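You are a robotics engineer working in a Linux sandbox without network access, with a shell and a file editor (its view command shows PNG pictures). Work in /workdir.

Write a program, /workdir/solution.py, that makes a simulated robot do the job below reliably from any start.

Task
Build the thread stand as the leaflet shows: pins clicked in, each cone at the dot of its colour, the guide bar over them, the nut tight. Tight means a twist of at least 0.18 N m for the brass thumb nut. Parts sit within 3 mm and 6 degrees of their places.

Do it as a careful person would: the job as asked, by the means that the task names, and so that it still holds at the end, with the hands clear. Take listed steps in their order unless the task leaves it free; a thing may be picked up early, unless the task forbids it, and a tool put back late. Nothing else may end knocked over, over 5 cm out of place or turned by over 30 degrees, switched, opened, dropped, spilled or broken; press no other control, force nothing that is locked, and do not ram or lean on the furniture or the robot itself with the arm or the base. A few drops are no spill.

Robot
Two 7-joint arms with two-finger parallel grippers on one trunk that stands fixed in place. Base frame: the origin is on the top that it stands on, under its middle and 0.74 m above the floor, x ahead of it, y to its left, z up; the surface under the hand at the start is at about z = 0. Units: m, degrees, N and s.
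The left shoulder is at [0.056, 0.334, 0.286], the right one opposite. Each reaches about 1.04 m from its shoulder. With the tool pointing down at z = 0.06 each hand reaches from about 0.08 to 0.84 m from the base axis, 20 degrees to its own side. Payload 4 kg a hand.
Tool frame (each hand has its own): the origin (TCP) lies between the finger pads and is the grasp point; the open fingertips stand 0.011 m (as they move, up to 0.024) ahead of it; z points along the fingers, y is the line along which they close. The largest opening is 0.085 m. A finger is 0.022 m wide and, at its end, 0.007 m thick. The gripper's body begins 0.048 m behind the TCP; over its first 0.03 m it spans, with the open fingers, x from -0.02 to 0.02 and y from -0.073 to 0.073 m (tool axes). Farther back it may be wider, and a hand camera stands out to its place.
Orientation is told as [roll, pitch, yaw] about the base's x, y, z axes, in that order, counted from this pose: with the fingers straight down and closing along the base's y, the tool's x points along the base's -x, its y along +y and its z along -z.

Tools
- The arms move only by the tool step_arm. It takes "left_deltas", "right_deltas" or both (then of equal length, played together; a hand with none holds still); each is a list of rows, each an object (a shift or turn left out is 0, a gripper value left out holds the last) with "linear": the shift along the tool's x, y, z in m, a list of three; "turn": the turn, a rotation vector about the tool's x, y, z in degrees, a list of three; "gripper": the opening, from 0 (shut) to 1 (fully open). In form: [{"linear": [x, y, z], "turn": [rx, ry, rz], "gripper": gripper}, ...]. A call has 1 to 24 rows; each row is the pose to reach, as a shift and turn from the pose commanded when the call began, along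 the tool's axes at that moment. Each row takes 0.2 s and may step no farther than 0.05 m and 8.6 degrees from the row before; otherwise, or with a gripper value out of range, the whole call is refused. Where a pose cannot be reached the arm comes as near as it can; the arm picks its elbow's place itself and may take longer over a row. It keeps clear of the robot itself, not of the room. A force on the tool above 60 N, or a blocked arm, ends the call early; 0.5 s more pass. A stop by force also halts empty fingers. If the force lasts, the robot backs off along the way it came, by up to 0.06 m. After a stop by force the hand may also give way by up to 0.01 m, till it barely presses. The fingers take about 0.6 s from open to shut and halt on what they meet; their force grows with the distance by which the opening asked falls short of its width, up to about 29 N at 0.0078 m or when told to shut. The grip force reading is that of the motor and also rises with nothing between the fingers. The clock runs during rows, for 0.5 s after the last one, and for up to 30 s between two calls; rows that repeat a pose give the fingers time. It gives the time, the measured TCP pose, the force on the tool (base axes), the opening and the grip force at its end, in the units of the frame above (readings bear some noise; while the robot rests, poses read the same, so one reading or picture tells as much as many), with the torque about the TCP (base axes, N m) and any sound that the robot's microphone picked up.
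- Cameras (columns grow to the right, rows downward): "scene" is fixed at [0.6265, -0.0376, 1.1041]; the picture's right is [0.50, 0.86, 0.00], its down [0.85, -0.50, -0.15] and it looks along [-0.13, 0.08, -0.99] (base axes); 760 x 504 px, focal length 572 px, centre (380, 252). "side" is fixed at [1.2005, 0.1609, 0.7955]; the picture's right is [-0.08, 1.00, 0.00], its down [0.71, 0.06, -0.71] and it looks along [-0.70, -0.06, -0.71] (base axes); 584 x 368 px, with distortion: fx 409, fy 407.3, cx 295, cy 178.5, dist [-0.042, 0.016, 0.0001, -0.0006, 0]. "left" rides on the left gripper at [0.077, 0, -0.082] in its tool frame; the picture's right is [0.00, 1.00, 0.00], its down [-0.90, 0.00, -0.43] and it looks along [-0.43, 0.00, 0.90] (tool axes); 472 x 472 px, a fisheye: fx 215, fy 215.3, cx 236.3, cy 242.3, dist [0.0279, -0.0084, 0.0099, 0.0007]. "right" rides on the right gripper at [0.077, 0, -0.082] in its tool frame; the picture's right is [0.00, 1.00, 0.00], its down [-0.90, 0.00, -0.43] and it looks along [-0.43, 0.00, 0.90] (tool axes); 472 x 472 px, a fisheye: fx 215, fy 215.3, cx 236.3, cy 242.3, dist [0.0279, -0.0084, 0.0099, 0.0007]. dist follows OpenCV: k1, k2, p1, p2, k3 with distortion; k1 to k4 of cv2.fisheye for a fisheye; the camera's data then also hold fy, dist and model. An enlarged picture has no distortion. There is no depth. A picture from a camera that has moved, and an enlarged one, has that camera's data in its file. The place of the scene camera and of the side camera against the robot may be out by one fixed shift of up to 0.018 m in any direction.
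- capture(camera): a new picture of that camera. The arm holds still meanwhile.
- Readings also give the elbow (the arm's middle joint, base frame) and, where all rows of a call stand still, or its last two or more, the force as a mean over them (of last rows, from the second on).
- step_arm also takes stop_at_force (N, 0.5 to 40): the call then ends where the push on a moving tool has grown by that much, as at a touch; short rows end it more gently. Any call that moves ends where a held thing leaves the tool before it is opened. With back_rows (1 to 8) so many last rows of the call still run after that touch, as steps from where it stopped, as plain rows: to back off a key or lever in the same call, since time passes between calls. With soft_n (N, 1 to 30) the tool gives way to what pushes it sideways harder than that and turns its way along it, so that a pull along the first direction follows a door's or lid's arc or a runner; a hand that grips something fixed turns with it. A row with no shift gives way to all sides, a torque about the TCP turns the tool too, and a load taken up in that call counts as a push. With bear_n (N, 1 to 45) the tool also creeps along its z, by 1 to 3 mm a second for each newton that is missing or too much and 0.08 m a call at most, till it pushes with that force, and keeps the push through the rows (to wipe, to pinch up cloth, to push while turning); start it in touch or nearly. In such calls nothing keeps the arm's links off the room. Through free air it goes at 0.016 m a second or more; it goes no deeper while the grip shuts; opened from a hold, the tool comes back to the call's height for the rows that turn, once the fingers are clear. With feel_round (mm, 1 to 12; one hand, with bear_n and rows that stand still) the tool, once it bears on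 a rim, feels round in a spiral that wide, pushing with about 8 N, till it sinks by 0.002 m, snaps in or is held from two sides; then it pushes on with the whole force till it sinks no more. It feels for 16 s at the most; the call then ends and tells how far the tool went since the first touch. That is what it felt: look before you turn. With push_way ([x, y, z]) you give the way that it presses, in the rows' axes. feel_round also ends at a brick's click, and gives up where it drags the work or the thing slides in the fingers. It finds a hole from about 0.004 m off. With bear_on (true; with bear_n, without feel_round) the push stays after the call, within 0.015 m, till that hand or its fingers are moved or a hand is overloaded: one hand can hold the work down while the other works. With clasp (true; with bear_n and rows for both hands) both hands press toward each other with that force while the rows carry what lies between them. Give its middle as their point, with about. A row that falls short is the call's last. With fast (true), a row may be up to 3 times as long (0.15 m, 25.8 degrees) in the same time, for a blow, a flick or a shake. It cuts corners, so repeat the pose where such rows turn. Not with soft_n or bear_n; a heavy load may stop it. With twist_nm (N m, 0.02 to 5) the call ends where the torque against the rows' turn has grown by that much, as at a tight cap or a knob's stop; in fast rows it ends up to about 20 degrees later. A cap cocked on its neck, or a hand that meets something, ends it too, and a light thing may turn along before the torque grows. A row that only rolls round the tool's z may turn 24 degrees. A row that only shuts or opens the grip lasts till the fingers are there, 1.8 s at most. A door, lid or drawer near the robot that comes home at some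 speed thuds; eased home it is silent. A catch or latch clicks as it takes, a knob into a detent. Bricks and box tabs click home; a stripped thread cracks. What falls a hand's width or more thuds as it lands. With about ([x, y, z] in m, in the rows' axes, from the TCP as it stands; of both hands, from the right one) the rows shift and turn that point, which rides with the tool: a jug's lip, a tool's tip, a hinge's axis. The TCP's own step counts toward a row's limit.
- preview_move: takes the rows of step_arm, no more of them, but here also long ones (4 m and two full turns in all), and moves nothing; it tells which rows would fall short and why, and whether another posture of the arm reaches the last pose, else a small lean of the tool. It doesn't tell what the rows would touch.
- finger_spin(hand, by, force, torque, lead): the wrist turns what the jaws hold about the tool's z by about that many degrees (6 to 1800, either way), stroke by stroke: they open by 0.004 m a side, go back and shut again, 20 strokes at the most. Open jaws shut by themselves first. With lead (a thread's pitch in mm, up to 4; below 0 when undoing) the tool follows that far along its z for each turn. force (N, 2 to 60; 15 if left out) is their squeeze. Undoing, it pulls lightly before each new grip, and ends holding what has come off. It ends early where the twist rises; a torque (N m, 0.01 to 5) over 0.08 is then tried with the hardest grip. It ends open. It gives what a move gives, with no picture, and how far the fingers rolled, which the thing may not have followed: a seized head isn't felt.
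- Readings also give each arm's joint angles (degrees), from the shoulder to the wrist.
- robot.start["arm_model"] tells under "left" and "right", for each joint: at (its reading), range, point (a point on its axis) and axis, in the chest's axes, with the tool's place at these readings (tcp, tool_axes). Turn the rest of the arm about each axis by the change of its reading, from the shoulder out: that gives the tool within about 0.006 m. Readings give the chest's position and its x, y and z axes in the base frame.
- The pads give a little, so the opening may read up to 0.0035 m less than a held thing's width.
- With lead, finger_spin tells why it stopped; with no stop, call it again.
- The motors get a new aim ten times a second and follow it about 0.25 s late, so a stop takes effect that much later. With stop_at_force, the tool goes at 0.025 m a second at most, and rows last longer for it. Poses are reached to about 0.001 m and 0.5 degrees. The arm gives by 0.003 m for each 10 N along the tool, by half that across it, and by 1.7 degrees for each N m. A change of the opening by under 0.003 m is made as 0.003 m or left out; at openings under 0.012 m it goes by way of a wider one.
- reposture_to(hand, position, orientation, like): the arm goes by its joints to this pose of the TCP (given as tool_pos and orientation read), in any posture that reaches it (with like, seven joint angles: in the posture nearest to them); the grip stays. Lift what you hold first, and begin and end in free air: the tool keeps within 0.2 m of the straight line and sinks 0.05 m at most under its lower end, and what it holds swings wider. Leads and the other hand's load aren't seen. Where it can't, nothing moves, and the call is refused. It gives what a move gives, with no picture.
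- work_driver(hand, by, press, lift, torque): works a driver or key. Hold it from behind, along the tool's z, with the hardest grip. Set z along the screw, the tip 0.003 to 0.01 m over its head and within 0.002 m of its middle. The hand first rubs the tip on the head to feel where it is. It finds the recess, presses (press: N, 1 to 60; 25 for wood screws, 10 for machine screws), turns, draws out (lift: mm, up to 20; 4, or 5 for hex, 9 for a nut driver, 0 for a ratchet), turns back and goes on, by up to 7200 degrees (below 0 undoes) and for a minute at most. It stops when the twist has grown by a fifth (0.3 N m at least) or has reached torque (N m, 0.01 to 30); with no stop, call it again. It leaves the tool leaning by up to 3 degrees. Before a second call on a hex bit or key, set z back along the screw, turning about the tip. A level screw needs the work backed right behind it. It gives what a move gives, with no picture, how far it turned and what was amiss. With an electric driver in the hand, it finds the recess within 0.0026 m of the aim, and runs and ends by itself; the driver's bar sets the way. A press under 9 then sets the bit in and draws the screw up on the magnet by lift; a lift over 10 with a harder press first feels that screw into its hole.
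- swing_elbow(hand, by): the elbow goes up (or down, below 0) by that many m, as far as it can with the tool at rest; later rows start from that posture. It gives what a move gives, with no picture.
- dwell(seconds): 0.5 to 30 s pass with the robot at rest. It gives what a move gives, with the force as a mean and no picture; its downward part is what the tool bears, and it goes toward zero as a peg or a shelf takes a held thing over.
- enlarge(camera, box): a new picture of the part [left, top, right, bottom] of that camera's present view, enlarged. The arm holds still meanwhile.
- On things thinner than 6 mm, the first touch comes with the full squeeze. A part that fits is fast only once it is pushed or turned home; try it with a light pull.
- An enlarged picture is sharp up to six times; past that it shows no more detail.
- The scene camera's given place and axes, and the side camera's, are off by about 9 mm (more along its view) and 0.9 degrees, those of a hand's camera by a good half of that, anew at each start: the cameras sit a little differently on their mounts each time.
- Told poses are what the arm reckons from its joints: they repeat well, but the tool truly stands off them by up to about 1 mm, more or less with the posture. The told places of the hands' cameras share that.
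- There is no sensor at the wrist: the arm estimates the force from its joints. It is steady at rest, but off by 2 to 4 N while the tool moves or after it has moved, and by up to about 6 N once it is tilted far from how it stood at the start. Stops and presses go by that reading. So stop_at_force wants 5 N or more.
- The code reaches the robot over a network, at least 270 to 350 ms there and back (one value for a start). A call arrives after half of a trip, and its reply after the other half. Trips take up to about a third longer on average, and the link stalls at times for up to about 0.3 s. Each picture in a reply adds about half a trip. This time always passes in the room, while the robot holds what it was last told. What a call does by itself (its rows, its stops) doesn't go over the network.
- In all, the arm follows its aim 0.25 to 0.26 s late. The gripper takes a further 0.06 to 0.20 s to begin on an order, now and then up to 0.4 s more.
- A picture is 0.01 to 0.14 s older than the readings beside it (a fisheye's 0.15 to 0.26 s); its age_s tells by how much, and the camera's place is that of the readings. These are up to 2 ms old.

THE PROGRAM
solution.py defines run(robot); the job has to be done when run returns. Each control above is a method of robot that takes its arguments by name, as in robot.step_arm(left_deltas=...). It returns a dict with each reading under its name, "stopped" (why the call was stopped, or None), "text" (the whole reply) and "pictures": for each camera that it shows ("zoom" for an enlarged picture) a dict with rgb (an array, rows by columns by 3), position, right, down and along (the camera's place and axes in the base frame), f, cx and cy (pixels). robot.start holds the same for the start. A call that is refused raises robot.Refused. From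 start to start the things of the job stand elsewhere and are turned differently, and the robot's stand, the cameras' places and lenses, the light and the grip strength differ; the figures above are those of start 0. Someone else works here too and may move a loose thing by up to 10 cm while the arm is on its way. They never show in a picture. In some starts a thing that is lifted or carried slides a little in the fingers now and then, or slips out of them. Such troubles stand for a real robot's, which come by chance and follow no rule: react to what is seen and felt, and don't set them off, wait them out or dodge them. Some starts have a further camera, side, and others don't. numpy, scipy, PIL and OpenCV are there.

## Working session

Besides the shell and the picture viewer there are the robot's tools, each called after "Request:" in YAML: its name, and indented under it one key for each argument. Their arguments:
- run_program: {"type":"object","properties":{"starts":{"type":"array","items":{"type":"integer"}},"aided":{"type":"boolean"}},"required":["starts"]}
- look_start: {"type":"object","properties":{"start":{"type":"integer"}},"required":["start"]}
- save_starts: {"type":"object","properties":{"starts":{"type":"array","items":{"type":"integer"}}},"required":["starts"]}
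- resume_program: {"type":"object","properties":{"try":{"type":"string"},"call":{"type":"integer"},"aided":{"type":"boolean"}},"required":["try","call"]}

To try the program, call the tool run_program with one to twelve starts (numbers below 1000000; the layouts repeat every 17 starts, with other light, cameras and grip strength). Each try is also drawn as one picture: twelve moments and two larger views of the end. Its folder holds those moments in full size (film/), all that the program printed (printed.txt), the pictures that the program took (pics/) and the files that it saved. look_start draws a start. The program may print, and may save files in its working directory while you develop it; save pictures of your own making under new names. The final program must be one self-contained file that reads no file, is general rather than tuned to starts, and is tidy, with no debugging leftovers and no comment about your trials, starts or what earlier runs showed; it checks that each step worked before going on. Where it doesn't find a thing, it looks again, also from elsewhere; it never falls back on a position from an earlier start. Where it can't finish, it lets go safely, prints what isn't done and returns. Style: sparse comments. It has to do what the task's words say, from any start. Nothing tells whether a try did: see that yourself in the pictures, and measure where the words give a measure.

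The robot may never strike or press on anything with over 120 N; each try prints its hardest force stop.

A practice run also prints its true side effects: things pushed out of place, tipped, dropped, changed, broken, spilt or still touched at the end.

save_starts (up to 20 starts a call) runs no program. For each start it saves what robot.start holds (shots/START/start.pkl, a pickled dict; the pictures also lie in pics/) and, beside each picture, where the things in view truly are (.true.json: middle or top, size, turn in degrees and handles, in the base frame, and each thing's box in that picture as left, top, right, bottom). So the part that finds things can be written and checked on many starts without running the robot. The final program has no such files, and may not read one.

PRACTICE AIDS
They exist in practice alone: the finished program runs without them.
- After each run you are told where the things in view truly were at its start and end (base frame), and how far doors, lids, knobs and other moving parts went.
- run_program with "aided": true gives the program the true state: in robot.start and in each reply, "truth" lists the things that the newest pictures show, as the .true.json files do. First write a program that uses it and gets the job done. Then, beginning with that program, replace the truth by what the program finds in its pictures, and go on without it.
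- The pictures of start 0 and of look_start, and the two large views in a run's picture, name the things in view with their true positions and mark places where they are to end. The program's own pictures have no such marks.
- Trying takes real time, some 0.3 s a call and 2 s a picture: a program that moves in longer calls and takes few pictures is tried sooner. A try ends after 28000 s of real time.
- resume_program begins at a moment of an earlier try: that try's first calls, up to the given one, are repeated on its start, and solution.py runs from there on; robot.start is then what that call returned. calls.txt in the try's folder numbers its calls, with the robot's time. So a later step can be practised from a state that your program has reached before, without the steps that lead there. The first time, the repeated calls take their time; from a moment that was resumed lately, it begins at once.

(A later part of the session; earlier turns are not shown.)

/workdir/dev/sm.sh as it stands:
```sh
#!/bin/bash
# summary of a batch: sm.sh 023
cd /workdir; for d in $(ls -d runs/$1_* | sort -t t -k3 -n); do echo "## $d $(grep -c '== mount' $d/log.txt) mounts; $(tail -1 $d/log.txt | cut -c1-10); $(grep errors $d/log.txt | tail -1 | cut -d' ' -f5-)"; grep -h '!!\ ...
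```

```bash
cd /workdir && sed -n 1,310p src/f_job.py
```

```text
class Way:
    """How a part is handled, in mm: where the TCP holds it, its width there, how deep it enters, and where
    along it the pads take it when it lies on its side. Holds come in groups that differ by a spin only."""

    def __init__(self, part, grip, width, entry, sides=(), spins=(range(0, 360, 20),), leans=(0, -12, 12, -25, 25, -35, 35)):
        self.part, self.grip, self.width, self.entry = part, np.array(grip) * MM, width * MM, entry * MM
        self.opening = self.width + 22 * MM
        self.standing = [(1.2 * abs(lean), [self.top_hold(spin, lean) for spin in group]) for lean in leans for group in spins]
        self.lying = [(8 * rank + abs(lean - 65), [self.side_hold(z * MM, spin, sign * lean)])
                      for rank, z in enumerate(sides) for lean in range(45, 90, 10) for spin, sign in ((180, 1), (0, -1))]

    def corners(self, hold):
        return hold([[x, 0, fingertip(self.width)] for x in (-11 * MM, 11 * MM)])

    def top_hold(self, spin, lean):
        """The pads stay above the part's foot."""
        hold = tool_pose(self.grip, spin, lean)
        return hold * Pose([0, 0, min(0, self.corners(hold)[:, 2].min() - 1.7 * MM) / math.cos(math.radians(lean))])

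    def side_hold(self, z, spin, lean):
        """The pads reach a little beyond the part's axis."""
        hold = tool_pose([0, 0, 0], spin, lean)
        hold = hold.moved([0.35 * self.width, 0, z] - max(self.corners(hold), key=lambda corner: corner[0]))
        return hold.raised(max(0, 1.7 * MM - self.corners(hold)[:, 2].min()))

    def holds(self, lying):
        """Groups of holds, each with its cost, in which only the pads touch the part."""
        balls = np.array([ball for ball in hand_balls(self.width) if ball[2] < -0.04])
        return [(cost, group) for cost, group in (self.lying if lying else self.standing)
                if (self.part.distance(group[0](balls[:, :3])) - balls[:, 3]).min() > 4 * MM]


WAYS = {way.part: way for way in (
    Way(PIN, (0, 0, 68), 10, 14, (65, 48)),
    Way(HOLDER, (0, 0, 38), 36, 76, (36,)),
    Way(CONE, (0, 0, 80), 46, 70.5, (74,)),
    Way(MAST, (0, 0, 208), 14, 28, (125, 165, 85), (range(0, 360, 90),)),
    Way(BAR, (0, -8, 22), 24, 20, (), ((90,), (270,))),
    Way(NUT, (0, 0, 26), 27.6, 10, (12,), leans=(0,)))}
HOVER = 0.08
STEM = np.array([(0, 12, 10), (0, -72, 10)]) * MM
PECKS = np.array([(0, 0), (0, 0), (0, 0), (1, 0), (-1, 0), (0, 1), (0, -1), (1.8, 0), (-1.8, 0)]) * MM
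TIGHT = 0.27


class Step:
    """A part and its seat on a host; the offset is in the host's frame."""

    def __init__(self, thing, host, offset, base, colour=None):
        self.thing, self.host, self.offset, self.base, self.colour = thing, host, np.array(offset), base, colour
        self.way = WAYS[thing.part]
        self.origin = Thing(thing.part, thing.local, thing.parent)
        self.rejected, self.fumbles = [], 0

    @property
    def seat(self):
        return upright(self.host.pose(self.offset), self.base.pose.yaw)

    @property
    def mouth(self):
        return upright(self.host.pose(self.offset + UP * self.way.entry), self.base.pose.yaw)

    @property
    def seated(self):
        return self.thing.parent is self.base

    def squared(self, pose):
        """The yaw nearest to a pose's in which the part fits its seat."""
        period = self.thing.part.period
        return pose.yaw - wrap(pose.yaw - self.seat.yaw, period) if period else pose.yaw

    def __str__(self):
        return f"{self.colour} cone" if self.colour else self.thing.part.name


class Job:
    def __init__(self, robot):
        self.cell = Cell(robot)
        self.arm = self.cell.arms[0]
        self.shunned = []
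        self.steps, self.done = [], []

    @property
    def clicked(self):
        return "snap" in self.cell.heard

    def merit(self, arm, poses, opening, rise, skip=()):
        """How good tool poses are for joint room and clearance; below 0 where they won't do."""
        merits = np.full(len(poses), -999.0)
        for i, (pose, gap) in enumerate(zip(poses, arm.clearance(poses, opening, skip, load=False))):
            margin = min(arm.margin(pose), arm.margin(pose.raised(rise))) if gap > 0.5 * MM else 0
            if margin > 3:
                failures = sum(who is arm and np.linalg.norm((pose.p - bad.p)[:2]) < 0.04 and pose.gap(bad)[1] < 25
                               for who, bad in self.shunned)
                merits[i] = 100 + min(margin, 35) + min(gap, 0.02) * 1000 - 25 * min(failures, 3)
        return merits

    def seatings(self, arm, step, hold):
        """The tool's poses with the part in its seat, and their merits."""
        poses = [step.seat * upright([0, 0, 0], spin) * hold for spin in range(0, 360, step.thing.part.period or 20)]
        merits = self.merit(arm, poses, step.way.opening, step.way.entry + 0.045, [step.thing])
        return poses, merits - 999 * (step.thing.part is NUT and hold.tilt < 172)

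    def landings(self, arm, thing, hold):
        """The tool's poses with the part standing on a free spot of the table, and their merits."""
        places = [(thing.part.resting(spot).spun(yaw, spot), room) for spot, room in self.cell.free_spots(thing)
                  for yaw in range(0, 360, 30)]
        poses = [place * hold for place, _ in places]
        merits = self.merit(arm, poses, WAYS[thing.part].opening, HOVER, [thing])
        return poses, merits + [400 * min(room, 0.06) if room > 0.015 else -999 for _, room in places]

    def plan(self, step):
        """The arm and its pose on the part that suit both the taking and the setting."""
        thing, options = step.thing, []
        for arm, (cost, holds) in itertools.product(self.cell.arms, step.way.holds(thing.pose.lying)):
            take = self.merit(arm, [thing.pose * hold for hold in holds], step.way.opening, HOVER, [thing])
            if take.max() > 0:
                options.append((take.max() - cost + 25 * arm.calibrated + 10 * (arm is self.arm), arm, holds[take.argmax()]))
        for setting in (lambda arm, hold: self.seatings(arm, step, hold), lambda arm, hold: self.landings(arm, thing, hold)):
            ranked = [(take + setting(arm, hold)[1].max(), arm, hold) for take, arm, hold in options]
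            ranked = [option for option in ranked if option[0] > 0]
            if ranked:
                return max(ranked, key=lambda option: option[0])[1:]
        raise Trouble(f"the {thing} is out of reach")

    def ready(self, arm):
        self.cell.make_way(arm)
        self.arm = arm
        if not arm.calibrated:
            self.cell.calibrate(arm)

    def choose_cone(self, step):
        loose = [cone for cone in self.cell.all(CONE) if cone.parent is None and cone not in step.rejected]
        if not loose:
            step.rejected = []
            raise Trouble(f"no {step} is to be seen")
        step.thing = max(loose, key=lambda cone: (cone.colour == step.colour, cone is step.thing))

    def sight(self, thing):
        """Finds the thing from above it; False if it had to be sought elsewhere."""
        arm, cell, block = self.arm, self.cell, thing.parent
        if not cell.refind(arm, block or thing):
            cell.seek(block or thing)
            return False
        if block:
            poses = scatter(thing.pose, [4 * MM, 4 * MM, 0, 0, 0, 0], [MM] * 6)
            fit = arm.look(thing.points).best_of(thing.part, poses, [2 * MM, 2 * MM, 0.5 * MM, 1, 1, 1], cell.others(thing), 3)
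            if not fit.good(0.6, 0.2):
                thing.put(thing.pose, lost=True)
                cell.seek(thing)
                return False
            thing.put(fit.pose, block)
        return True

    def hover(self, step):
        """Takes the open hand over the part and finds it there; gives the hold."""
        for _ in range(7):
            if step.colour:
                self.choose_cone(step)
            thing = step.thing
            if thing.lost:
                self.cell.seek(thing)
            arm, hold = self.plan(step)
            self.ready(arm)
            expected = thing.pose
            arm.travel((expected * hold).raised(HOVER), step.way.opening)
            if self.sight(thing):
                if thing.colour != step.colour:
                    step.rejected.append(thing)
                elif apart(thing.part, expected, thing.pose) < 0.015:
                    return hold
        raise Trouble(f"the {step} could not be made out")

    def fetch(self, step):
        hold = self.hover(step)
        arm, thing, way = self.arm, step.thing, step.way
        step.origin = Thing(thing.part, thing.local, thing.parent)
        lying, grasp = thing.pose.lying, thing.pose * hold
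        arm.reach(grasp.raised(HOVER - 0.015))
        if not arm.creep(grasp, 5 * MM):
            raise Trouble(f"the hand met something on its way down to the {thing}")
        if not lying:
            slack = [MM, MM, 0.4 * MM, 0.5, 0.5, 1]
            fit = arm.look(thing.points).fit(thing.part, thing.pose, slack, 2 * MM, self.cell.others(thing))
            if not fit.good(0.3, 0.1):
                raise Trouble(f"the {thing} is not between the fingers")
            if fit.good(0.5, 0.1):
                thing.put(fit.pose, thing.parent)
        arm.grip(0)
        if not -0.006 < arm.opening - way.width < 0.004:
            raise Trouble(f"the fingers did not close on the {thing}")
        thing.put(thing.pose, arm)
        thing.local.p[1] -= thing.local(way.grip * [1, 1, 0.5])[1]
        if lying:
            thing.local = hold.inv()
        arm.held, arm.width = thing, arm.opening
        self.lift()
        if lying:
            self.gauge()

    def lift(self):
        """Draws the held part straight up until it is clear."""
        arm = self.arm
        poses = [arm.commanded.raised(rise) for rise in np.arange(0.03, 0.125, 0.01)]
        clear = [pose for pose in poses if min(t.distance((pose * arm.held.local)(arm.held.part.balls[:, :3])).min()
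                                               for t in self.cell.others(arm.held)) > 0.008]
        if not arm.slide((clear or poses)[0], 0.01):
            raise Trouble(f"the {arm.held} was not lifted")

    def gauge(self):
        """Measures how the part sits in the hand; gives how far it has slid or swung."""
        arm, thing = self.arm, self.arm.held
        points = thing.pose(STEM) if thing.part is BAR else thing.points
        view = arm.look(np.vstack([points, points - thing.pose.R[:, 2] * min(0.03, thing.part.top / 2)]), 0.015)
        slack = [MM, MM, MM, 1.5, 1.5, 1 if thing.part.period else 0]
        fit = view.fit(thing.part, view.tool * thing.local, slack, 2 * MM)
        pads = Pose([0, 0, 0.015], rot((0, 1, 0), math.degrees(math.atan2(-thing.local.R[0, 2], -thing.local.R[2, 2]))))
        before, after = view.tool * pads, pads.inv() * thing.local
        for swing, coarse in ((21, 1), (66, 2)):
            shifts = [np.array([x, 0, z]) * MM for x in range(-6, 7, coarse) for z in range(-12, 43, coarse)]
            turns = [rot((0, 1, 0), angle) for angle in np.arange(-swing, swing + 1, 1.5 * coarse)]
            poses = [before * Pose(shift, turn) * after for turn in turns for shift in shifts]
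            slid = view.best_of(thing.part, [before * after] + poses, slack)
            fit = slid if slid.seen > 0.2 and slid.support > fit.support + 0.08 else fit
            if fit.good(0.65, 0.2):
                break
        if not fit.good(0.5, 0.2):
            raise Trouble(f"the {thing} can't be made out in the hand")
        was, thing.local = thing.local, view.tool.inv() * fit.pose
        return apart(thing.part, was, thing.local)

    def put_down(self):
        """Stands the held part on a free spot of the table."""
        arm, thing = self.arm, self.arm.held
        for _ in range(3):
            poses, merits = self.landings(arm, thing, thing.local.inv())
            if merits.max() < 0:
                raise Trouble(f"there is no room to put the {thing} down")
            place = poses[merits.argmax()] * thing.local
            arm.travel(poses[merits.argmax()].raised(0.045))
            with suppress(Trouble):
                if self.gauge() < 0.02:
                    break
        goal = place * thing.local.inv()
        arm.reach(goal.raised(0.03))
        self.set_free(goal.raised(-2 * MM))

    def set_free(self, goal):
        """Lowers the held part until it touches, and lets go."""
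        arm, thing = self.arm, self.arm.held
        if arm.creep(goal.raised(8 * MM), 4 * MM, 8):
            arm.creep(goal, MM, 6)
        thing.put(thing.part.resting(thing.middle).spun(thing.pose.yaw, thing.middle))
        arm.held = None
        arm.grip(WAYS[thing.part].opening)
        self.withdraw()

    def vantage(self, step):
        """A pose beside the seat from which the camera sees it."""
        arm, thing, cell = self.arm, step.thing, self.cell
        goals, merits = self.seatings(arm, step, thing.local.inv())
        marks = np.vstack([cell.base.pose(BASE.edges[::5, :3]), step.mouth(circle(0, 0, 1, 6)[::3, :3])])
        weights = np.r_[BASE.edges[::5, 7] / BASE.edges[::5, 7].sum(), np.full(10, 0.1)]
        options = []
        for i in np.argsort(-merits)[:8]:
            back, side = rot(UP, split(goals[i])[0])[:, :2].T
            size = min(thing.part.radius, 0.03) + 0.008
            for shift in (back * size, side * (size + 0.01), -side * (size + 0.01), -back * 0.08):
                pose = goals[i].moved(step.mouth.p - step.seat.p + shift).raised(0.04)
                if merits[i] > 0 and arm.margin(pose) > 3 and arm.clearance([pose])[0] > 0.008:
                    blocking = cell.others(thing) + [Thing(thing.part, pose * thing.local)]
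                    seen = arm.preview(pose).free(marks, cell.base, [t for t in blocking if t is not cell.base]) @ weights
                    options.append((merits[i] + 25 * seen - 100 * np.linalg.norm(shift), pose))
        if not options:
            raise Trouble(f"the seat of the {thing} is out of reach")
        return max(options, key=lambda option: option[0])[1]

    def fit_base(self):
        cell, base = self.cell, self.cell.base
        view = self.arm.look(base.pose(BASE_MARKS), 0.03)
        return view.fit(BASE, base.pose, [3 * MM, 3 * MM, 0.7 * MM, 0, 0, 1], 3 * MM, cell.others(base))

    def survey_base(self):
        """Measures the base from where the hand is; False if it can't be made out."""
        fit = self.fit_base()
        if not fit.good(0.7, 0.1) and self.cell.refind(self.arm, self.cell.base):
            fit = self.fit_base()
        if fit.good(0.6, 0.1):
            self.cell.base.put(fit.pose)
        return fit.good(0.6, 0.1)

    def survey_host(self, step):
        """Measures how the pin or mast that takes the part leans."""
        arm, cell, base, host = self.arm, self.cell, self.cell.base, step.host
        if host is not base:
            part = STUD if step.thing.part is NUT else host.part
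            view = arm.look(step.mouth([[0, 0, 0], [0, 0, -0.02]]), 0.015)
            leans = scatter(host.pose, [0, 0, 0, 1.2, 1.2, 0], [0.15] * 6)
            fit = view.best_of(part, leans, [0.1 * MM, 0.1 * MM, 0.2 * MM, 0.5, 0.5, 0], cell.others(host), most=3)
            if fit.good(0.55, 0.15):
                host.put(fit.pose, base)

    def bring(self, step):
        """Carries the part to beside its seat and measures both."""
        for _ in range(5):
            expected = step.mouth.p
            self.arm.travel(self.vantage(step))
            slid = self.gauge()
```

```bash
cd /workdir && sed -n 311,610p src/f_job.py
```

```text
            if not self.survey_base():
                self.cell.seek(self.cell.base)
            elif np.linalg.norm(step.mouth.p - expected) < 0.01 and slid < 0.015:
                return self.survey_host(step)
        raise Trouble("the base could not be made out")

    def line_up(self, step):
        """Takes the part to just over its seat; gives the tool's pose with the part at the mouth."""
        arm, thing = self.arm, step.thing
        goal = upright(step.mouth.p, step.squared(thing.pose)) * thing.local.inv()
        if arm.pose.gap(goal)[0] > 0.02:
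            arm.reach(goal.raised(max(0.018, arm.pose.p[2] - goal.p[2] - 0.01)))
        if not arm.creep(goal.raised(8 * MM), 5 * MM):
            raise Trouble(f"the {thing} met something over its seat")
        return goal

    def enter(self, step):
        """Lowers the part until it is in its seat, trying round about where it meets the rim."""
        arm, thing = self.arm, step.thing

        def depth():
            return step.mouth.p[2] - thing.pose.p[2]

        goal = self.line_up(step)
        for count, peck in enumerate(PECKS):
            if count == 2:
                arm.reach(arm.commanded.raised(0.01))
                self.gauge()
                goal = self.line_up(step)
            pose = goal.moved(rot(UP, split(goal)[0]) @ [*peck, 0])
            if arm.creep(pose.raised(3 * MM), 3 * MM, 9):
                arm.creep(pose.raised(-4.5 * MM), 1.3 * MM, 9)
            if depth() > 2.3 * MM:
                break
            arm.slide(arm.commanded.raised(4 * MM))
        else:
            arm.creep(goal.raised(MM), 2 * MM, 9)
            arm.bear(8, 3, feel_round=4)
            if depth() < 2.3 * MM:
                raise Trouble(f"the {thing} did not go in")
        if thing.part is NUT:
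            return
        short = 5.5 * MM if thing.part is PIN else 2 * MM
        for _ in range(3):
            arm.creep(arm.commanded.moved(step.seat.p - step.mouth.p + UP * (depth() - 1.5 * MM)), 4 * MM)
            if thing.part is BAR and depth() < step.way.entry - short:
                arm.bear(10, 3, feel_round=3)
            if depth() > step.way.entry - short or self.clicked:
                return
        raise Trouble(f"the {thing} jammed")

    def seat_part(self, step):
        """Takes the part to its seat, starts it there and lets go."""
        if not self.arm.held:
            self.fetch(step)
            if self.seatings(self.arm, step, step.thing.local.inv())[1].max() < 0:
                self.put_down()
                self.fetch(step)
        arm, thing = self.arm, step.thing
        self.cell.heard = ""
        self.bring(step)
        self.enter(step)
        if not self.clicked:
            fit = self.fit_base()
            if fit.seen > 0.2 and fit.support < 0.3:
                raise Trouble("the base has moved")
        for sway in (0, MM):
            if thing.part is PIN and not self.clicked:
                arm.bear(18, sway=sway)
        place = step.seat.p
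        if thing.part is NUT:
            arm.act("finger_spin", by=900, lead=1.0, torque=0.25)
            place[2] = thing.pose.p[2]
        thing.put(upright(place, step.squared(thing.pose)), self.cell.base)
        arm.held = None
        arm.grip(step.way.opening)
        self.withdraw()

    def withdraw(self):
        arm = self.arm
        rises = [rise for rise in (HOVER, 0.06, 0.045) if arm.margin(arm.pose.raised(rise)) > 2]
        arm.reach(arm.pose.raised((rises or [0.03])[0]))

    def click(self, step):
        """Presses a pin on its top with the shut fingers until it clicks."""
        arm, top = self.arm, step.thing.pose([0, 0, PIN.top])
        poses = [tool_pose(top, spin, lean) * Pose([0, 0, -fingertip(0)]) for lean in (0, -12, 12, -25, 25) for spin in range(0, 360, 20)]
        merits = self.merit(arm, poses, 0, 0.03, [step.thing]) - [2 * abs(split(p)[1]) + p.gap(arm.pose)[1] / 20 for p in poses]
        pose = poses[merits.argmax()]
        arm.travel(pose.raised(0.025), 0)
        arm.creep(pose.raised(-MM), 2 * MM, 8)
        for force, sway in ((28, 0), (28, 2 * MM), (38, 2 * MM), (45, 3 * MM)):
            if not self.clicked:
                arm.bear(force, sway=sway)
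        arm.reach(pose.raised(0.03))
        arm.grip(step.way.opening)
        arm.reach(pose.raised(0.05))
        self.inspect(step)
        if not self.clicked:
            raise Trouble("the pin does not click in")

    def over_nut(self, step, height):
        """The tool's pose for the nut at a height over its seat, with room for the wrist to turn."""
        bearing = self.arm.bearing(step.seat.p)
        yaw = bearing + np.clip((split(self.arm.pose)[0] - bearing) % 360, 60, 320)
        return tool_pose(step.seat.p + step.way.grip + UP * height, yaw)

    def twist(self, step):
        """Turns the snug nut a little farther; gives the twist that it held."""
        arm = self.arm
        arm.grip(step.way.opening)
        arm.reach(self.over_nut(step, 0))
        arm.grip(0)
        if abs(arm.opening - step.way.width) > 0.005:
            raise Trouble("the nut is not on the stud")
        arm.play([arm.commanded * upright([0, 0, 0], turn) for turn in (1, 2, 3, 4, 5, 6, 6)])
        loaded = arm.reading("ft_torque")[2]
        arm.grip(step.way.opening)
        return loaded - arm.reading("ft_torque")[2]

    def tighten(self, step):
        """Runs the nut down and turns it until the wrist holds the twist."""
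        arm, twist = self.arm, 0.0
        pose = self.over_nut(step, max(step.thing.pose.p[2] - step.seat.p[2], 1.5 * MM))
        arm.travel(pose.raised(0.04), step.way.opening)
        if not arm.creep(pose, 5 * MM):
            raise Trouble("the hand met something on its way down to the nut")
        for _ in range(6):
            if not arm.act("finger_spin", by=900, lead=1.0, torque=0.25)["stopped"]:
                height = max(arm.pose.p[2] - step.way.grip[2] - step.seat.p[2], 1.5 * MM)
                arm.reach(tool_pose(step.seat.raised(height)(step.way.grip), split(arm.pose)[0]))
                continue
            for _ in range(12):
                twist = self.twist(step)
                if not 0.07 < twist < TIGHT:
                    break
            if twist >= TIGHT:
                step.thing.put(step.seat, self.cell.base)
                self.withdraw()
                self.inspect(step)
                if step.thing.pose.p[2] - step.seat.p[2] > 2.5 * MM:
                    raise Trouble("the nut is stuck above the bar")
                return
        raise Trouble("the nut does not get tight")

    def nudge(self, way, place, direction, beyond):
        """Pushes the nut with one pad until it stands so far beyond a place, and eases off."""
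        arm = self.arm
        poses = [tool_pose(place + way.grip, heading(direction) + turn) for turn in (90, 270)]
        pose = max(poses, key=lambda pose: min(arm.margin(pose), 25) - pose.gap(arm.pose)[1] / 30)
        arm.travel(pose.raised(0.04), way.opening)
        arm.reach(pose, 0.01)
        room = (arm.opening - way.width) / 2
        arm.slide(pose.moved(direction * (room + beyond)), MM)
        arm.slide(pose.moved(direction * (room - 2 * MM)), 0.3 * MM)
        arm.reach(pose)

    def straighten(self, bar, nut):
        """The bar's weight tips the mast in its socket; rocking it back moves its foot so that it stands upright."""
        for _ in range(6):
            self.survey_base()
            self.inspect(bar)
            true = self.cell.base.pose * Pose(SOCKET + UP * (SHOULDER - WAYS[MAST].entry))
            aside, back, _ = true.inv()(bar.thing.pose(BAR.middle / 2)) - BAR.middle / 2
            if math.hypot(aside, back) < 1.8 * MM:
                return
            with suppress(Trouble):
                if abs(aside) > 1.4 * MM:
                    place = bar.thing.pose([0, 0, BAR.top])[:2] - true.R[:2, 0] * aside
                    self.nudge(nut.way, np.r_[place, nut.seat.p[2]], -np.sign(aside) * true.R[:, 0], 0)
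                else:
                    self.nudge(nut.way, true([0, 0, BAR.top]), true.R[:, 1], 3.7 * MM)
            self.withdraw()
        raise Trouble("the mast still leans")

    def seen_in_seat(self, step):
        thing = step.thing
        view = self.arm.look(thing.points, 0.02)
        if thing.part is BAR:
            poses = scatter(thing.pose, [3 * MM, 3 * MM, 0, 3, 0, 6], [MM, MM, MM, 1.5, 1, 0.75])
            slack = [MM, MM, MM, 2, 2, 1]
        elif thing.part is NUT:
            poses, slack = scatter(thing.pose, [3 * MM, 3 * MM, 6 * MM, 0, 0, 0], [MM] * 6), [MM, MM, MM, 1, 1, 0]
        else:
            poses, slack = scatter(thing.pose, [0, 0, 6 * MM, 0, 0, 0], [MM] * 6), [0.3 * MM, 0.3 * MM, 2 * MM, 0.5, 0.5, 0.5]
        fit = view.best_of(thing.part, poses, slack, self.cell.others(thing), 3)
        if not fit.good(0.55, 0.2) or abs(fit.pose.p[2] - step.seat.p[2]) > (12 if thing.part is NUT else 6) * MM:
            return False
        if thing.part in (MAST, BAR, NUT):
            thing.put(fit.pose, self.cell.base)
        return True

    def inspect(self, step):
        """Checks by pictures, from several sides if need be, that the part is in its seat."""
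        arm, cell, thing = self.arm, self.cell, step.thing
        for attempt in range(3):
            if attempt and cell.overlook(thing.pose([0, 0, thing.part.top]), 0.24, [arm]) and not self.survey_base():
                cell.seek(cell.base)
            elif self.seen_in_seat(step):
                return
        thing.put(thing.pose, lost=True)
        cell.seek(thing)
        raise Trouble(f"the {thing} is not in its seat")

    def fit_part(self, step):
        if not step.seated:
            self.seat_part(step)
        self.inspect(step)
        if step.thing.part is PIN and not self.clicked:
            self.click(step)
        if step.thing.part is NUT:
            self.tighten(step)

    def recover(self, step):
        """Gets the hand clear; a part that was let fall at either end of its way may still be there."""
        arm, thing = self.arm, step.thing
        self.shunned.append((arm, arm.pose))
        if not arm.held:
            arm.grip(max(arm.opening, step.way.opening))
        if arm.pose.p[2] < 0.4:
            self.withdraw()
        if arm.held:
            step.fumbles += 1
            if step.fumbles % 2 == 0:
                self.put_down()
        elif thing.lost:
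            for pose, parent in ((step.origin.pose, step.origin.parent), (step.seat, step.base)):
                if np.linalg.norm((thing.pose.p - pose.p)[:2]) < 0.008 and not pose.lying:
                    thing.put(pose, parent)

    def mount(self, step):
        self.shunned, self.cell.mirages, self.cell.heard = [], [], ""
        if step.colour:
            self.choose_cone(step)
        for attempt in range(8):
            try:
                if attempt:
                    self.recover(step)
                return self.fit_part(step)
            except Trouble as trouble:
                print(f"Trouble with the {step}: {trouble}.")
        raise Trouble(f"the {step} could not be fitted")

    def prepare(self):
        """Finds the kit, reads the dots and lists the steps in the leaflet's order."""
        cell = self.cell
        cell.lift_hands()
        cell.survey()
        missing = [part.name for part, count in KIT.items() if len(cell.all(part)) < min(count, len(HOLES))]
        if missing:
            raise Trouble("not found: " + ", ".join(missing))
        for arm in cell.arms * 2:
            with suppress(Trouble):
                self.ready(arm)
                break
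        readings = [dots for dots in cell.dot_votes if len(set(dots) - {"black"}) == len(DOTS)]
        if not readings:
            raise Trouble("the dots on the base can't be read")
        base, pins, mast = cell.base, cell.all(PIN), cell.all(MAST)[0]
        dots = max(readings, key=readings.count)
        steps = [Step(pin, base, hole - UP * WAYS[PIN].entry, base) for pin, hole in zip(pins, HOLES)]
        steps += [Step(holder, pin, UP * WAYS[PIN].entry, base) for holder, pin in zip(cell.all(HOLDER), pins)]
        steps += [Step(cone, base, hole + UP * 5.5 * MM, base, dot) for cone, dot, hole in zip(cell.all(CONE), dots, HOLES)]
        steps += [Step(mast, base, SOCKET - UP * WAYS[MAST].entry, base), Step(cell.all(BAR)[0], mast, UP * SHOULDER, base),
                  Step(cell.all(NUT)[0], mast, UP * (SHOULDER + BAR.top), base)]
        self.steps = steps

    def build(self):
        if not self.steps:
            self.prepare()
        while self.steps:
            self.mount(self.steps[0])
            self.done.append(self.steps.pop(0))
        self.straighten(*self.done[-2:])

    def leave(self):
        """Puts down what is held and takes the hands clear."""
        arm = self.arm
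        with suppress(Trouble):
            if arm.held:
                self.put_down()
        with suppress(Trouble):
            if arm.held:
                self.set_free(arm.pose.raised(-arm.held.points[:, 2].min()))
            arm.grip(max(arm.opening, 0.05))
        for arm in self.cell.arms:
            with suppress(Trouble):
                arm.park()


def run(robot):
    job = Job(robot)
    try:
        job.build()
    except Trouble as trouble:
        print(f"Not finished: {trouble}.")
        print("Not done:", ", ".join(map(str, job.steps)) or ("setting the mast upright" if job.done else "all steps"))
    job.leave()
```

```bash
cd /workdir && dev/sm.sh 026 170 | head -120; python3 dev/leaf.py 026; cat dev/debug.py
```

```text
## runs/026_start1 2 mounts;   c 233 re; 
37 93s !! TROUBLE in bring the pin slipped out of the fingers
 c 74 step_arm l 3 [0.3975, 0.1234, 0.1567] [-0.3, 0.0, -136.0] F [0.0, -1.4, 1.0] Tz 0.15 o 0.0216 0 ['heard: thud']
74 167s !! TROUBLE in bring the pin slipped out of the fingers
76 170s -> seek pin
96 214s -> calibrate right
125 273s -> seek pin
136 313s -> seek pin
150 347s !! TROUBLE in fetch the pin could not be made out
159 366s !! TROUBLE in fetch the hand met something on its way down to the pin
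181 400s !! TROUBLE in fetch the pin could not be made out
200 441s !! TROUBLE in fetch the hand met something on its way down to the pin
221 485s !! TROUBLE in fetch the hand met something on its way down to the pin
228 498s !! TROUBLE in plan the pin is out of reach
230 502s !! TROUBLE in plan the pin is out of reach
230 502s !! TROUBLE in mount the pin could not be fitted
## runs/026_start4 1 mounts;   c 133 re; 
 c 38 step_arm l 3 [0.301, -0.1329, 0.3148] [0.1, 0.0, 47.6] F [-1.9, 1.3, -0.4] Tz 0.12 o 0.0217 0 ['heard: thud']
38 98s !! TROUBLE in bring the pin slipped out of the fingers
40 101s -> seek pin
63 153s -> seek pin
73 179s !! TROUBLE in fetch the hand met something on its way down to the pin
82 192s !! TROUBLE in fetch the hand met something on its way down to the pin
88 201s !! TROUBLE in fetch the hand met something on its way down to the pin
96 214s !! TROUBLE in fetch the fingers did not close on the pin
100 220s -> seek pin
111 244s !! TROUBLE in fetch the fingers did not close on the pin
126 276s !! TROUBLE in fetch the fingers did not close on the pin
130 282s !! TROUBLE in plan the pin is out of reach
130 282s !! TROUBLE in mount the pin could not be fitted
## runs/026_start6 1 mounts;   c 51 rep; 
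 c 38 step_arm l 3 [0.4142, -0.0218, 0.3732] [0.4, 0.0, 149.1] F [-0.4, -2.3, -0.4] Tz -0.07 o 0.0216 0 ['heard: thud']
38 101s !! TROUBLE in bring the pin slipped out of the fingers
40 105s -> seek pin
42 108s !! TROUBLE in plan the pin is out of reach
44 114s !! TROUBLE in plan the pin is out of reach
45 116s !! TROUBLE in plan the pin is out of reach
46 119s !! TROUBLE in plan the pin is out of reach
47 121s !! TROUBLE in plan the pin is out of reach
48 124s !! TROUBLE in plan the pin is out of reach
49 126s !! TROUBLE in plan the pin is out of reach
49 126s !! TROUBLE in mount the pin could not be fitted
## runs/026_start9 1 mounts;   c 82 rep; 
 c 39 step_arm l 3 [0.3388, 0.2485, 0.1939] [0.1, 0.3, 54.8] F [-1.1, 0.3, -1.5] Tz -0.01 o 0.0215 0 ['heard: thud']
39 96s !! TROUBLE in bring the pin slipped out of the fingers
41 99s -> seek pin
51 122s !! TROUBLE in fetch the hand met something on its way down to the pin
57 130s !! TROUBLE in fetch the hand met something on its way down to the pin
63 140s !! TROUBLE in fetch the hand met something on its way down to the pin
71 153s !! TROUBLE in fetch the hand met something on its way down to the pin
75 158s !! TROUBLE in plan the pin is out of reach
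77 162s !! TROUBLE in plan the pin is out of reach
79 164s !! TROUBLE in plan the pin is out of reach
79 164s !! TROUBLE in mount the pin could not be fitted
## runs/026_start20 1 mounts;   c 127 re; 
 c 38 step_arm l 3 [0.4099, 0.2067, 0.3755] [-0.1, 0.2, 52.6] F [-0.1, -0.1, 0.0] Tz -0.14 o 0.0217 0 ['heard: thud']
38 99s !! TROUBLE in bring the pin slipped out of the fingers
41 103s UNSEEN
44 106s UNSEEN
48 115s UNSEEN
48 115s -> seek pin
66 151s !! TROUBLE in inspect the pin is not in its seat
70 163s -> calibrate right
97 219s -> seek pin
112 261s !! TROUBLE in fetch the hand met something on its way down to the pin
114 264s !! TROUBLE in fetch the right arm has no clear route
116 270s !! TROUBLE in fetch the right arm has no clear route
118 274s !! TROUBLE in fetch the right arm has no clear route
120 279s !! TROUBLE in fetch the right arm has no clear route
124 285s !! TROUBLE in fetch step_arm was refused: row 1 steps farther than a row can; nothing moved
124 285s !! TROUBLE in mount the pin could not be fitted
1 hand [(-16, 221), (-9, 222), (-9, 223)] fore (99, 221) elbow (234, 160)
4 hand [(-31, 125), (-30, 127), (-30, 126)] fore (80, 125) elbow (271, 111)
6 hand [(128, 7), (232, 23), (238, 25)] fore (332, 23) elbow (364, 19)
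9 hand [(-17, 71), (-10, 72), (-9, 63)] fore (139, 71) elbow (297, 64)
20 hand [(-9, 112), (4, 113), (11, 93)] fore (142, 112) elbow (365, 114)


# ---- development only ----
import json, time, traceback, sys, functools
np.set_printoptions(precision=2, suppress=True, linewidth=200)
LOG = open('log.txt', 'w', buffering=1)
CALLS = [0]; CELL = [None]; DEPTH = [0]
def note(*what):
    print(CALLS[0], f"{CELL[0].reply['time_s']:.0f}s" if CELL[0] else '', *[round(float(w), 3) if isinstance(w, float) else w for w in what], file=LOG)
_call = Cell.call
TRUTH = {}
def call(self, name, **k):
    CALLS[0] += 1; CELL[0] = self
    r = _call(self, name, **k)
    if 'left_tool_pos' in r:
        h = k.get('hand') or ('left' if 'left_deltas' in k else 'right')
        ex = [l.replace('the force on the tool changed by as much as was asked', 'FORCE')[:130].split('; the commanded')[0] for l in r['text'].split('\n') if not l.startswith(('time_s', 'left_', 'right_', 'chest', 'truth')) and 'joints allow' not in l]
        print('  c', CALLS[0], name[:9], h[0], len(k.get(h + '_deltas', [])), {a: b for a, b in k.items() if 'deltas' not in a and a not in ('hand', 'like', 'position', 'orientation', 'push_way')} or '',
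              r[h + '_tool_pos'], r[h + '_orientation'], 'F', r[h + '_contact_force'], 'Tz', r[h + '_ft_torque'][2], 'o', r[h + '_opening'], round(r[h + '_finger_force']),
              'q', *[round(q) for q in r[h + '_joint angles']], ex or '', file=LOG)
    return r
Cell.call = call
def show(view, things, name, others=()):
    im = np.ascontiguousarray(view.picture['rgb'][..., ::-1]).copy()
    for part, pose in things:
        e = part.edges_from(pose.inv()(view.camera.p)); P = pose(e[:, :3]); fr = view.free(P, Thing(part, pose), others)
        for u in view.project(P[fr]): cv2.circle(im, (int((u[0] - .5) * 16), int((u[1] - .5) * 16)), 9, (0, 255, 0), -1, cv2.LINE_AA, 4)
    cv2.imwrite(f'v{CALLS[0]:03d}_{name}.jpg', im)
def _vision(name):
    f = getattr(View, name)
    def g(self, part, first, *a, **k):
        DEPTH[0] += 1
        try: r = f(self, part, first, *a, **k)
        finally: DEPTH[0] -= 1
        if not DEPTH[0]:
            who = sys._getframe(1).f_code.co_name
            if who in ('<genexpr>', 'support'): who = 'gen'
            fits = r if isinstance(r, list) else [r]
            was = first[0] if isinstance(first, list) else first
            for x in fits[:1 if who != 'spot' else 4]:
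                d = (x.pose.p - was.p) / MM if isinstance(was, Pose) else x.pose.p / MM if who == 'spot' else (x.pose.p - np.array(was)) / MM
                note('   ', who, name, part.name, d, turn_of(x.pose.R @ was.R.T) if isinstance(was, Pose) else round(x.pose.yaw, 1), 'sup', round(x.support, 2), 'seen', round(x.seen, 2))
            if not fits: note('   ', who, name, part.name, 'nothing')
            if who != 'gen': show(self, [(part, x.pose) for x in fits[:1]], who + '_' + name[:3] + '_' + part.name[:4])
        return r
    setattr(View, name, g)
for _n in ('fit', 'best_of'): _vision(_n)
_match = Cell.match
def match(self, view, part, guess, *a, **k):
    DEPTH[0] += 1
    try: r = _match(self, view, part, guess, *a, **k)
    finally: DEPTH[0] -= 1
    who = sys._getframe(1).f_code.co_name
    for x in r[:1 if who != 'spot' else 4]:
        note('   ', who, part.name, x.pose.p / MM if who == 'spot' else (x.pose.p - guess.p) / MM, 'tilt', round(x.pose.tilt), 'dz', round((x.seen_at.p[2] - x.pose.p[2]) / MM, 1), 'sup', round(float(x.support), 2), 'seen', round(float(x.seen), 2), x.colour or '')
    if not r: note('   ', who, part.name, 'lying' if guess.lying else '', 'nothing')
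    if who != 'spot' or (view.tool and r): show(view, [(part, x.pose) for x in r[:1 if who != 'spot' else 4]], who + '_' + part.name[:4] + 'L' * guess.lying)
    return r
Cell.match = match
def _step(cls, name):
    f = getattr(cls, name)
    def g(self, *a, **k):
        what = [str(x) if isinstance(x, Step) else str(x) if isinstance(x, Thing) else x.hand if isinstance(x, Arm) else '' for x in a]
        if name in ('mount', 'seek', 'click', 'recover', 'calibrate', 'put_down', 'leave'): note('==' if name == 'mount' else '->', name, *what)
        try: r = f(self, *a, **k)
        except Trouble as t:
            if not getattr(t, 'told', 0): note('!! TROUBLE in', name, t); t.told = 1
            raise
        if name == 'plan': note('  plan', r[0].hand, np.round(split(a[0].thing.pose * r[1])), 'hold', np.round(split(r[1])), r[1].p / MM, a[0].thing.pose.p / MM)
        if name == 'gauge' and r > 0.003: note('  SLID', r / MM)
        if name == 'twist': note('  twist', r)
        if name == 'seen_in_seat' and a[0].thing.part is BAR:
            true = self.cell.base.pose * Pose(SOCKET + UP * (SHOULDER - WAYS[MAST].entry))
            note('  errors', (true.inv()(a[0].thing.pose(BAR.middle / 2)) - BAR.middle / 2) / MM, wrap(a[0].thing.pose.yaw - true.yaw))
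        if name == 'seen_in_seat' and a[0].thing.part is NUT: note('  nut height', (a[0].thing.pose.p[2] - a[0].seat.p[2]) / MM)
        if name == 'seen_in_seat' and not r: note('  UNSEEN')
        if name == 'enter': note('  entered', (a[0].thing.pose.p - a[0].seat.p) / MM, round(a[0].thing.pose.tilt, 1), 'F', self.arm.reading('contact_force'))
        if name == 'calibrate': note('  calibrated', a[0].correction[:3] / MM, np.degrees(a[0].correction[3:]), self.base.pose.p / MM, self.base.pose.yaw, set(self.dot_votes))
        if name in ('survey', 'seek'):
            for t in (self.things if name == 'survey' else a[:1]): note('  at', t, t.pose.p / MM, round(t.pose.yaw), 'tilt', round(t.pose.tilt))
        return r
    setattr(cls, name, g)
for _n in ('mount', 'plan', 'fetch', 'bring', 'enter', 'click', 'tighten', 'inspect', 'withdraw', 'recover', 'build', 'put_down', 'leave', 'gauge', 'twist', 'seen_in_seat', 'seat_part'):
    if hasattr(Job, _n): _step(Job, _n)
for _n in ('survey', 'seek', 'calibrate'): _step(Cell, _n)

import pickle, types, io, os
_m = types.ModuleType(__name__); _m.__dict__.update(globals()); 
PARTS = {k: v for k, v in globals().items() if isinstance(v, Part)}
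CLASSES = {k: v for k, v in globals().items() if isinstance(v, type) and v.__module__ == __name__}
class _P(pickle.Pickler):
    def persistent_id(self, o):
        if isinstance(o, Part): return ('part', next(k for k, v in PARTS.items() if v is o))
        if isinstance(o, type) and o.__module__ == __name__: return ('class', o.__name__)
        if o is CELL[0].robot: return ('robot', 0)
        if isinstance(o, Way) and o in WAYS.values(): return ('way', next(k for k, v in PARTS.items() if WAYS.get(v) is o))
def save_state(job):
    with open(f'state{CALLS[0]:04d}.pkl', 'wb') as f: _P(f).dump(job)
def load_state(path, robot):
    class U(pickle.Unpickler):
        def persistent_load(self, p): return robot if p[0] == 'robot' else PARTS[p[1]] if p[0] == 'part' else WAYS[PARTS[p[1]]] if p[0] == 'way' else CLASSES[p[1]]
    job = U(open(path, 'rb')).load(); CELL[0] = job.cell; CALLS[0] = int(path[-8:-4]); return job
def _saving(name):
    f = getattr(Job, name)
    def g(self, *a, **k):
        try: save_state(self)
        except Exception as e: note('state not saved', repr(e))
        return f(self, *a, **k)
    setattr(Job, name, g)
_saving('mount'); _saving('recover')
_play = Arm.play
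PATHS = open('paths.jsonl', 'w', buffering=1)
def play(self, poses, opening=None, **k):
    print(json.dumps([CALLS[0] + 1, self.hand, max(self.opening, opening or 0), self.reading('elbow').tolist(), [[*p.p.round(4), *turn_of(p.R).round(2)] for p in poses]]), file=PATHS)
    return _play(self, poses, opening, **k)
Arm.play = play
```

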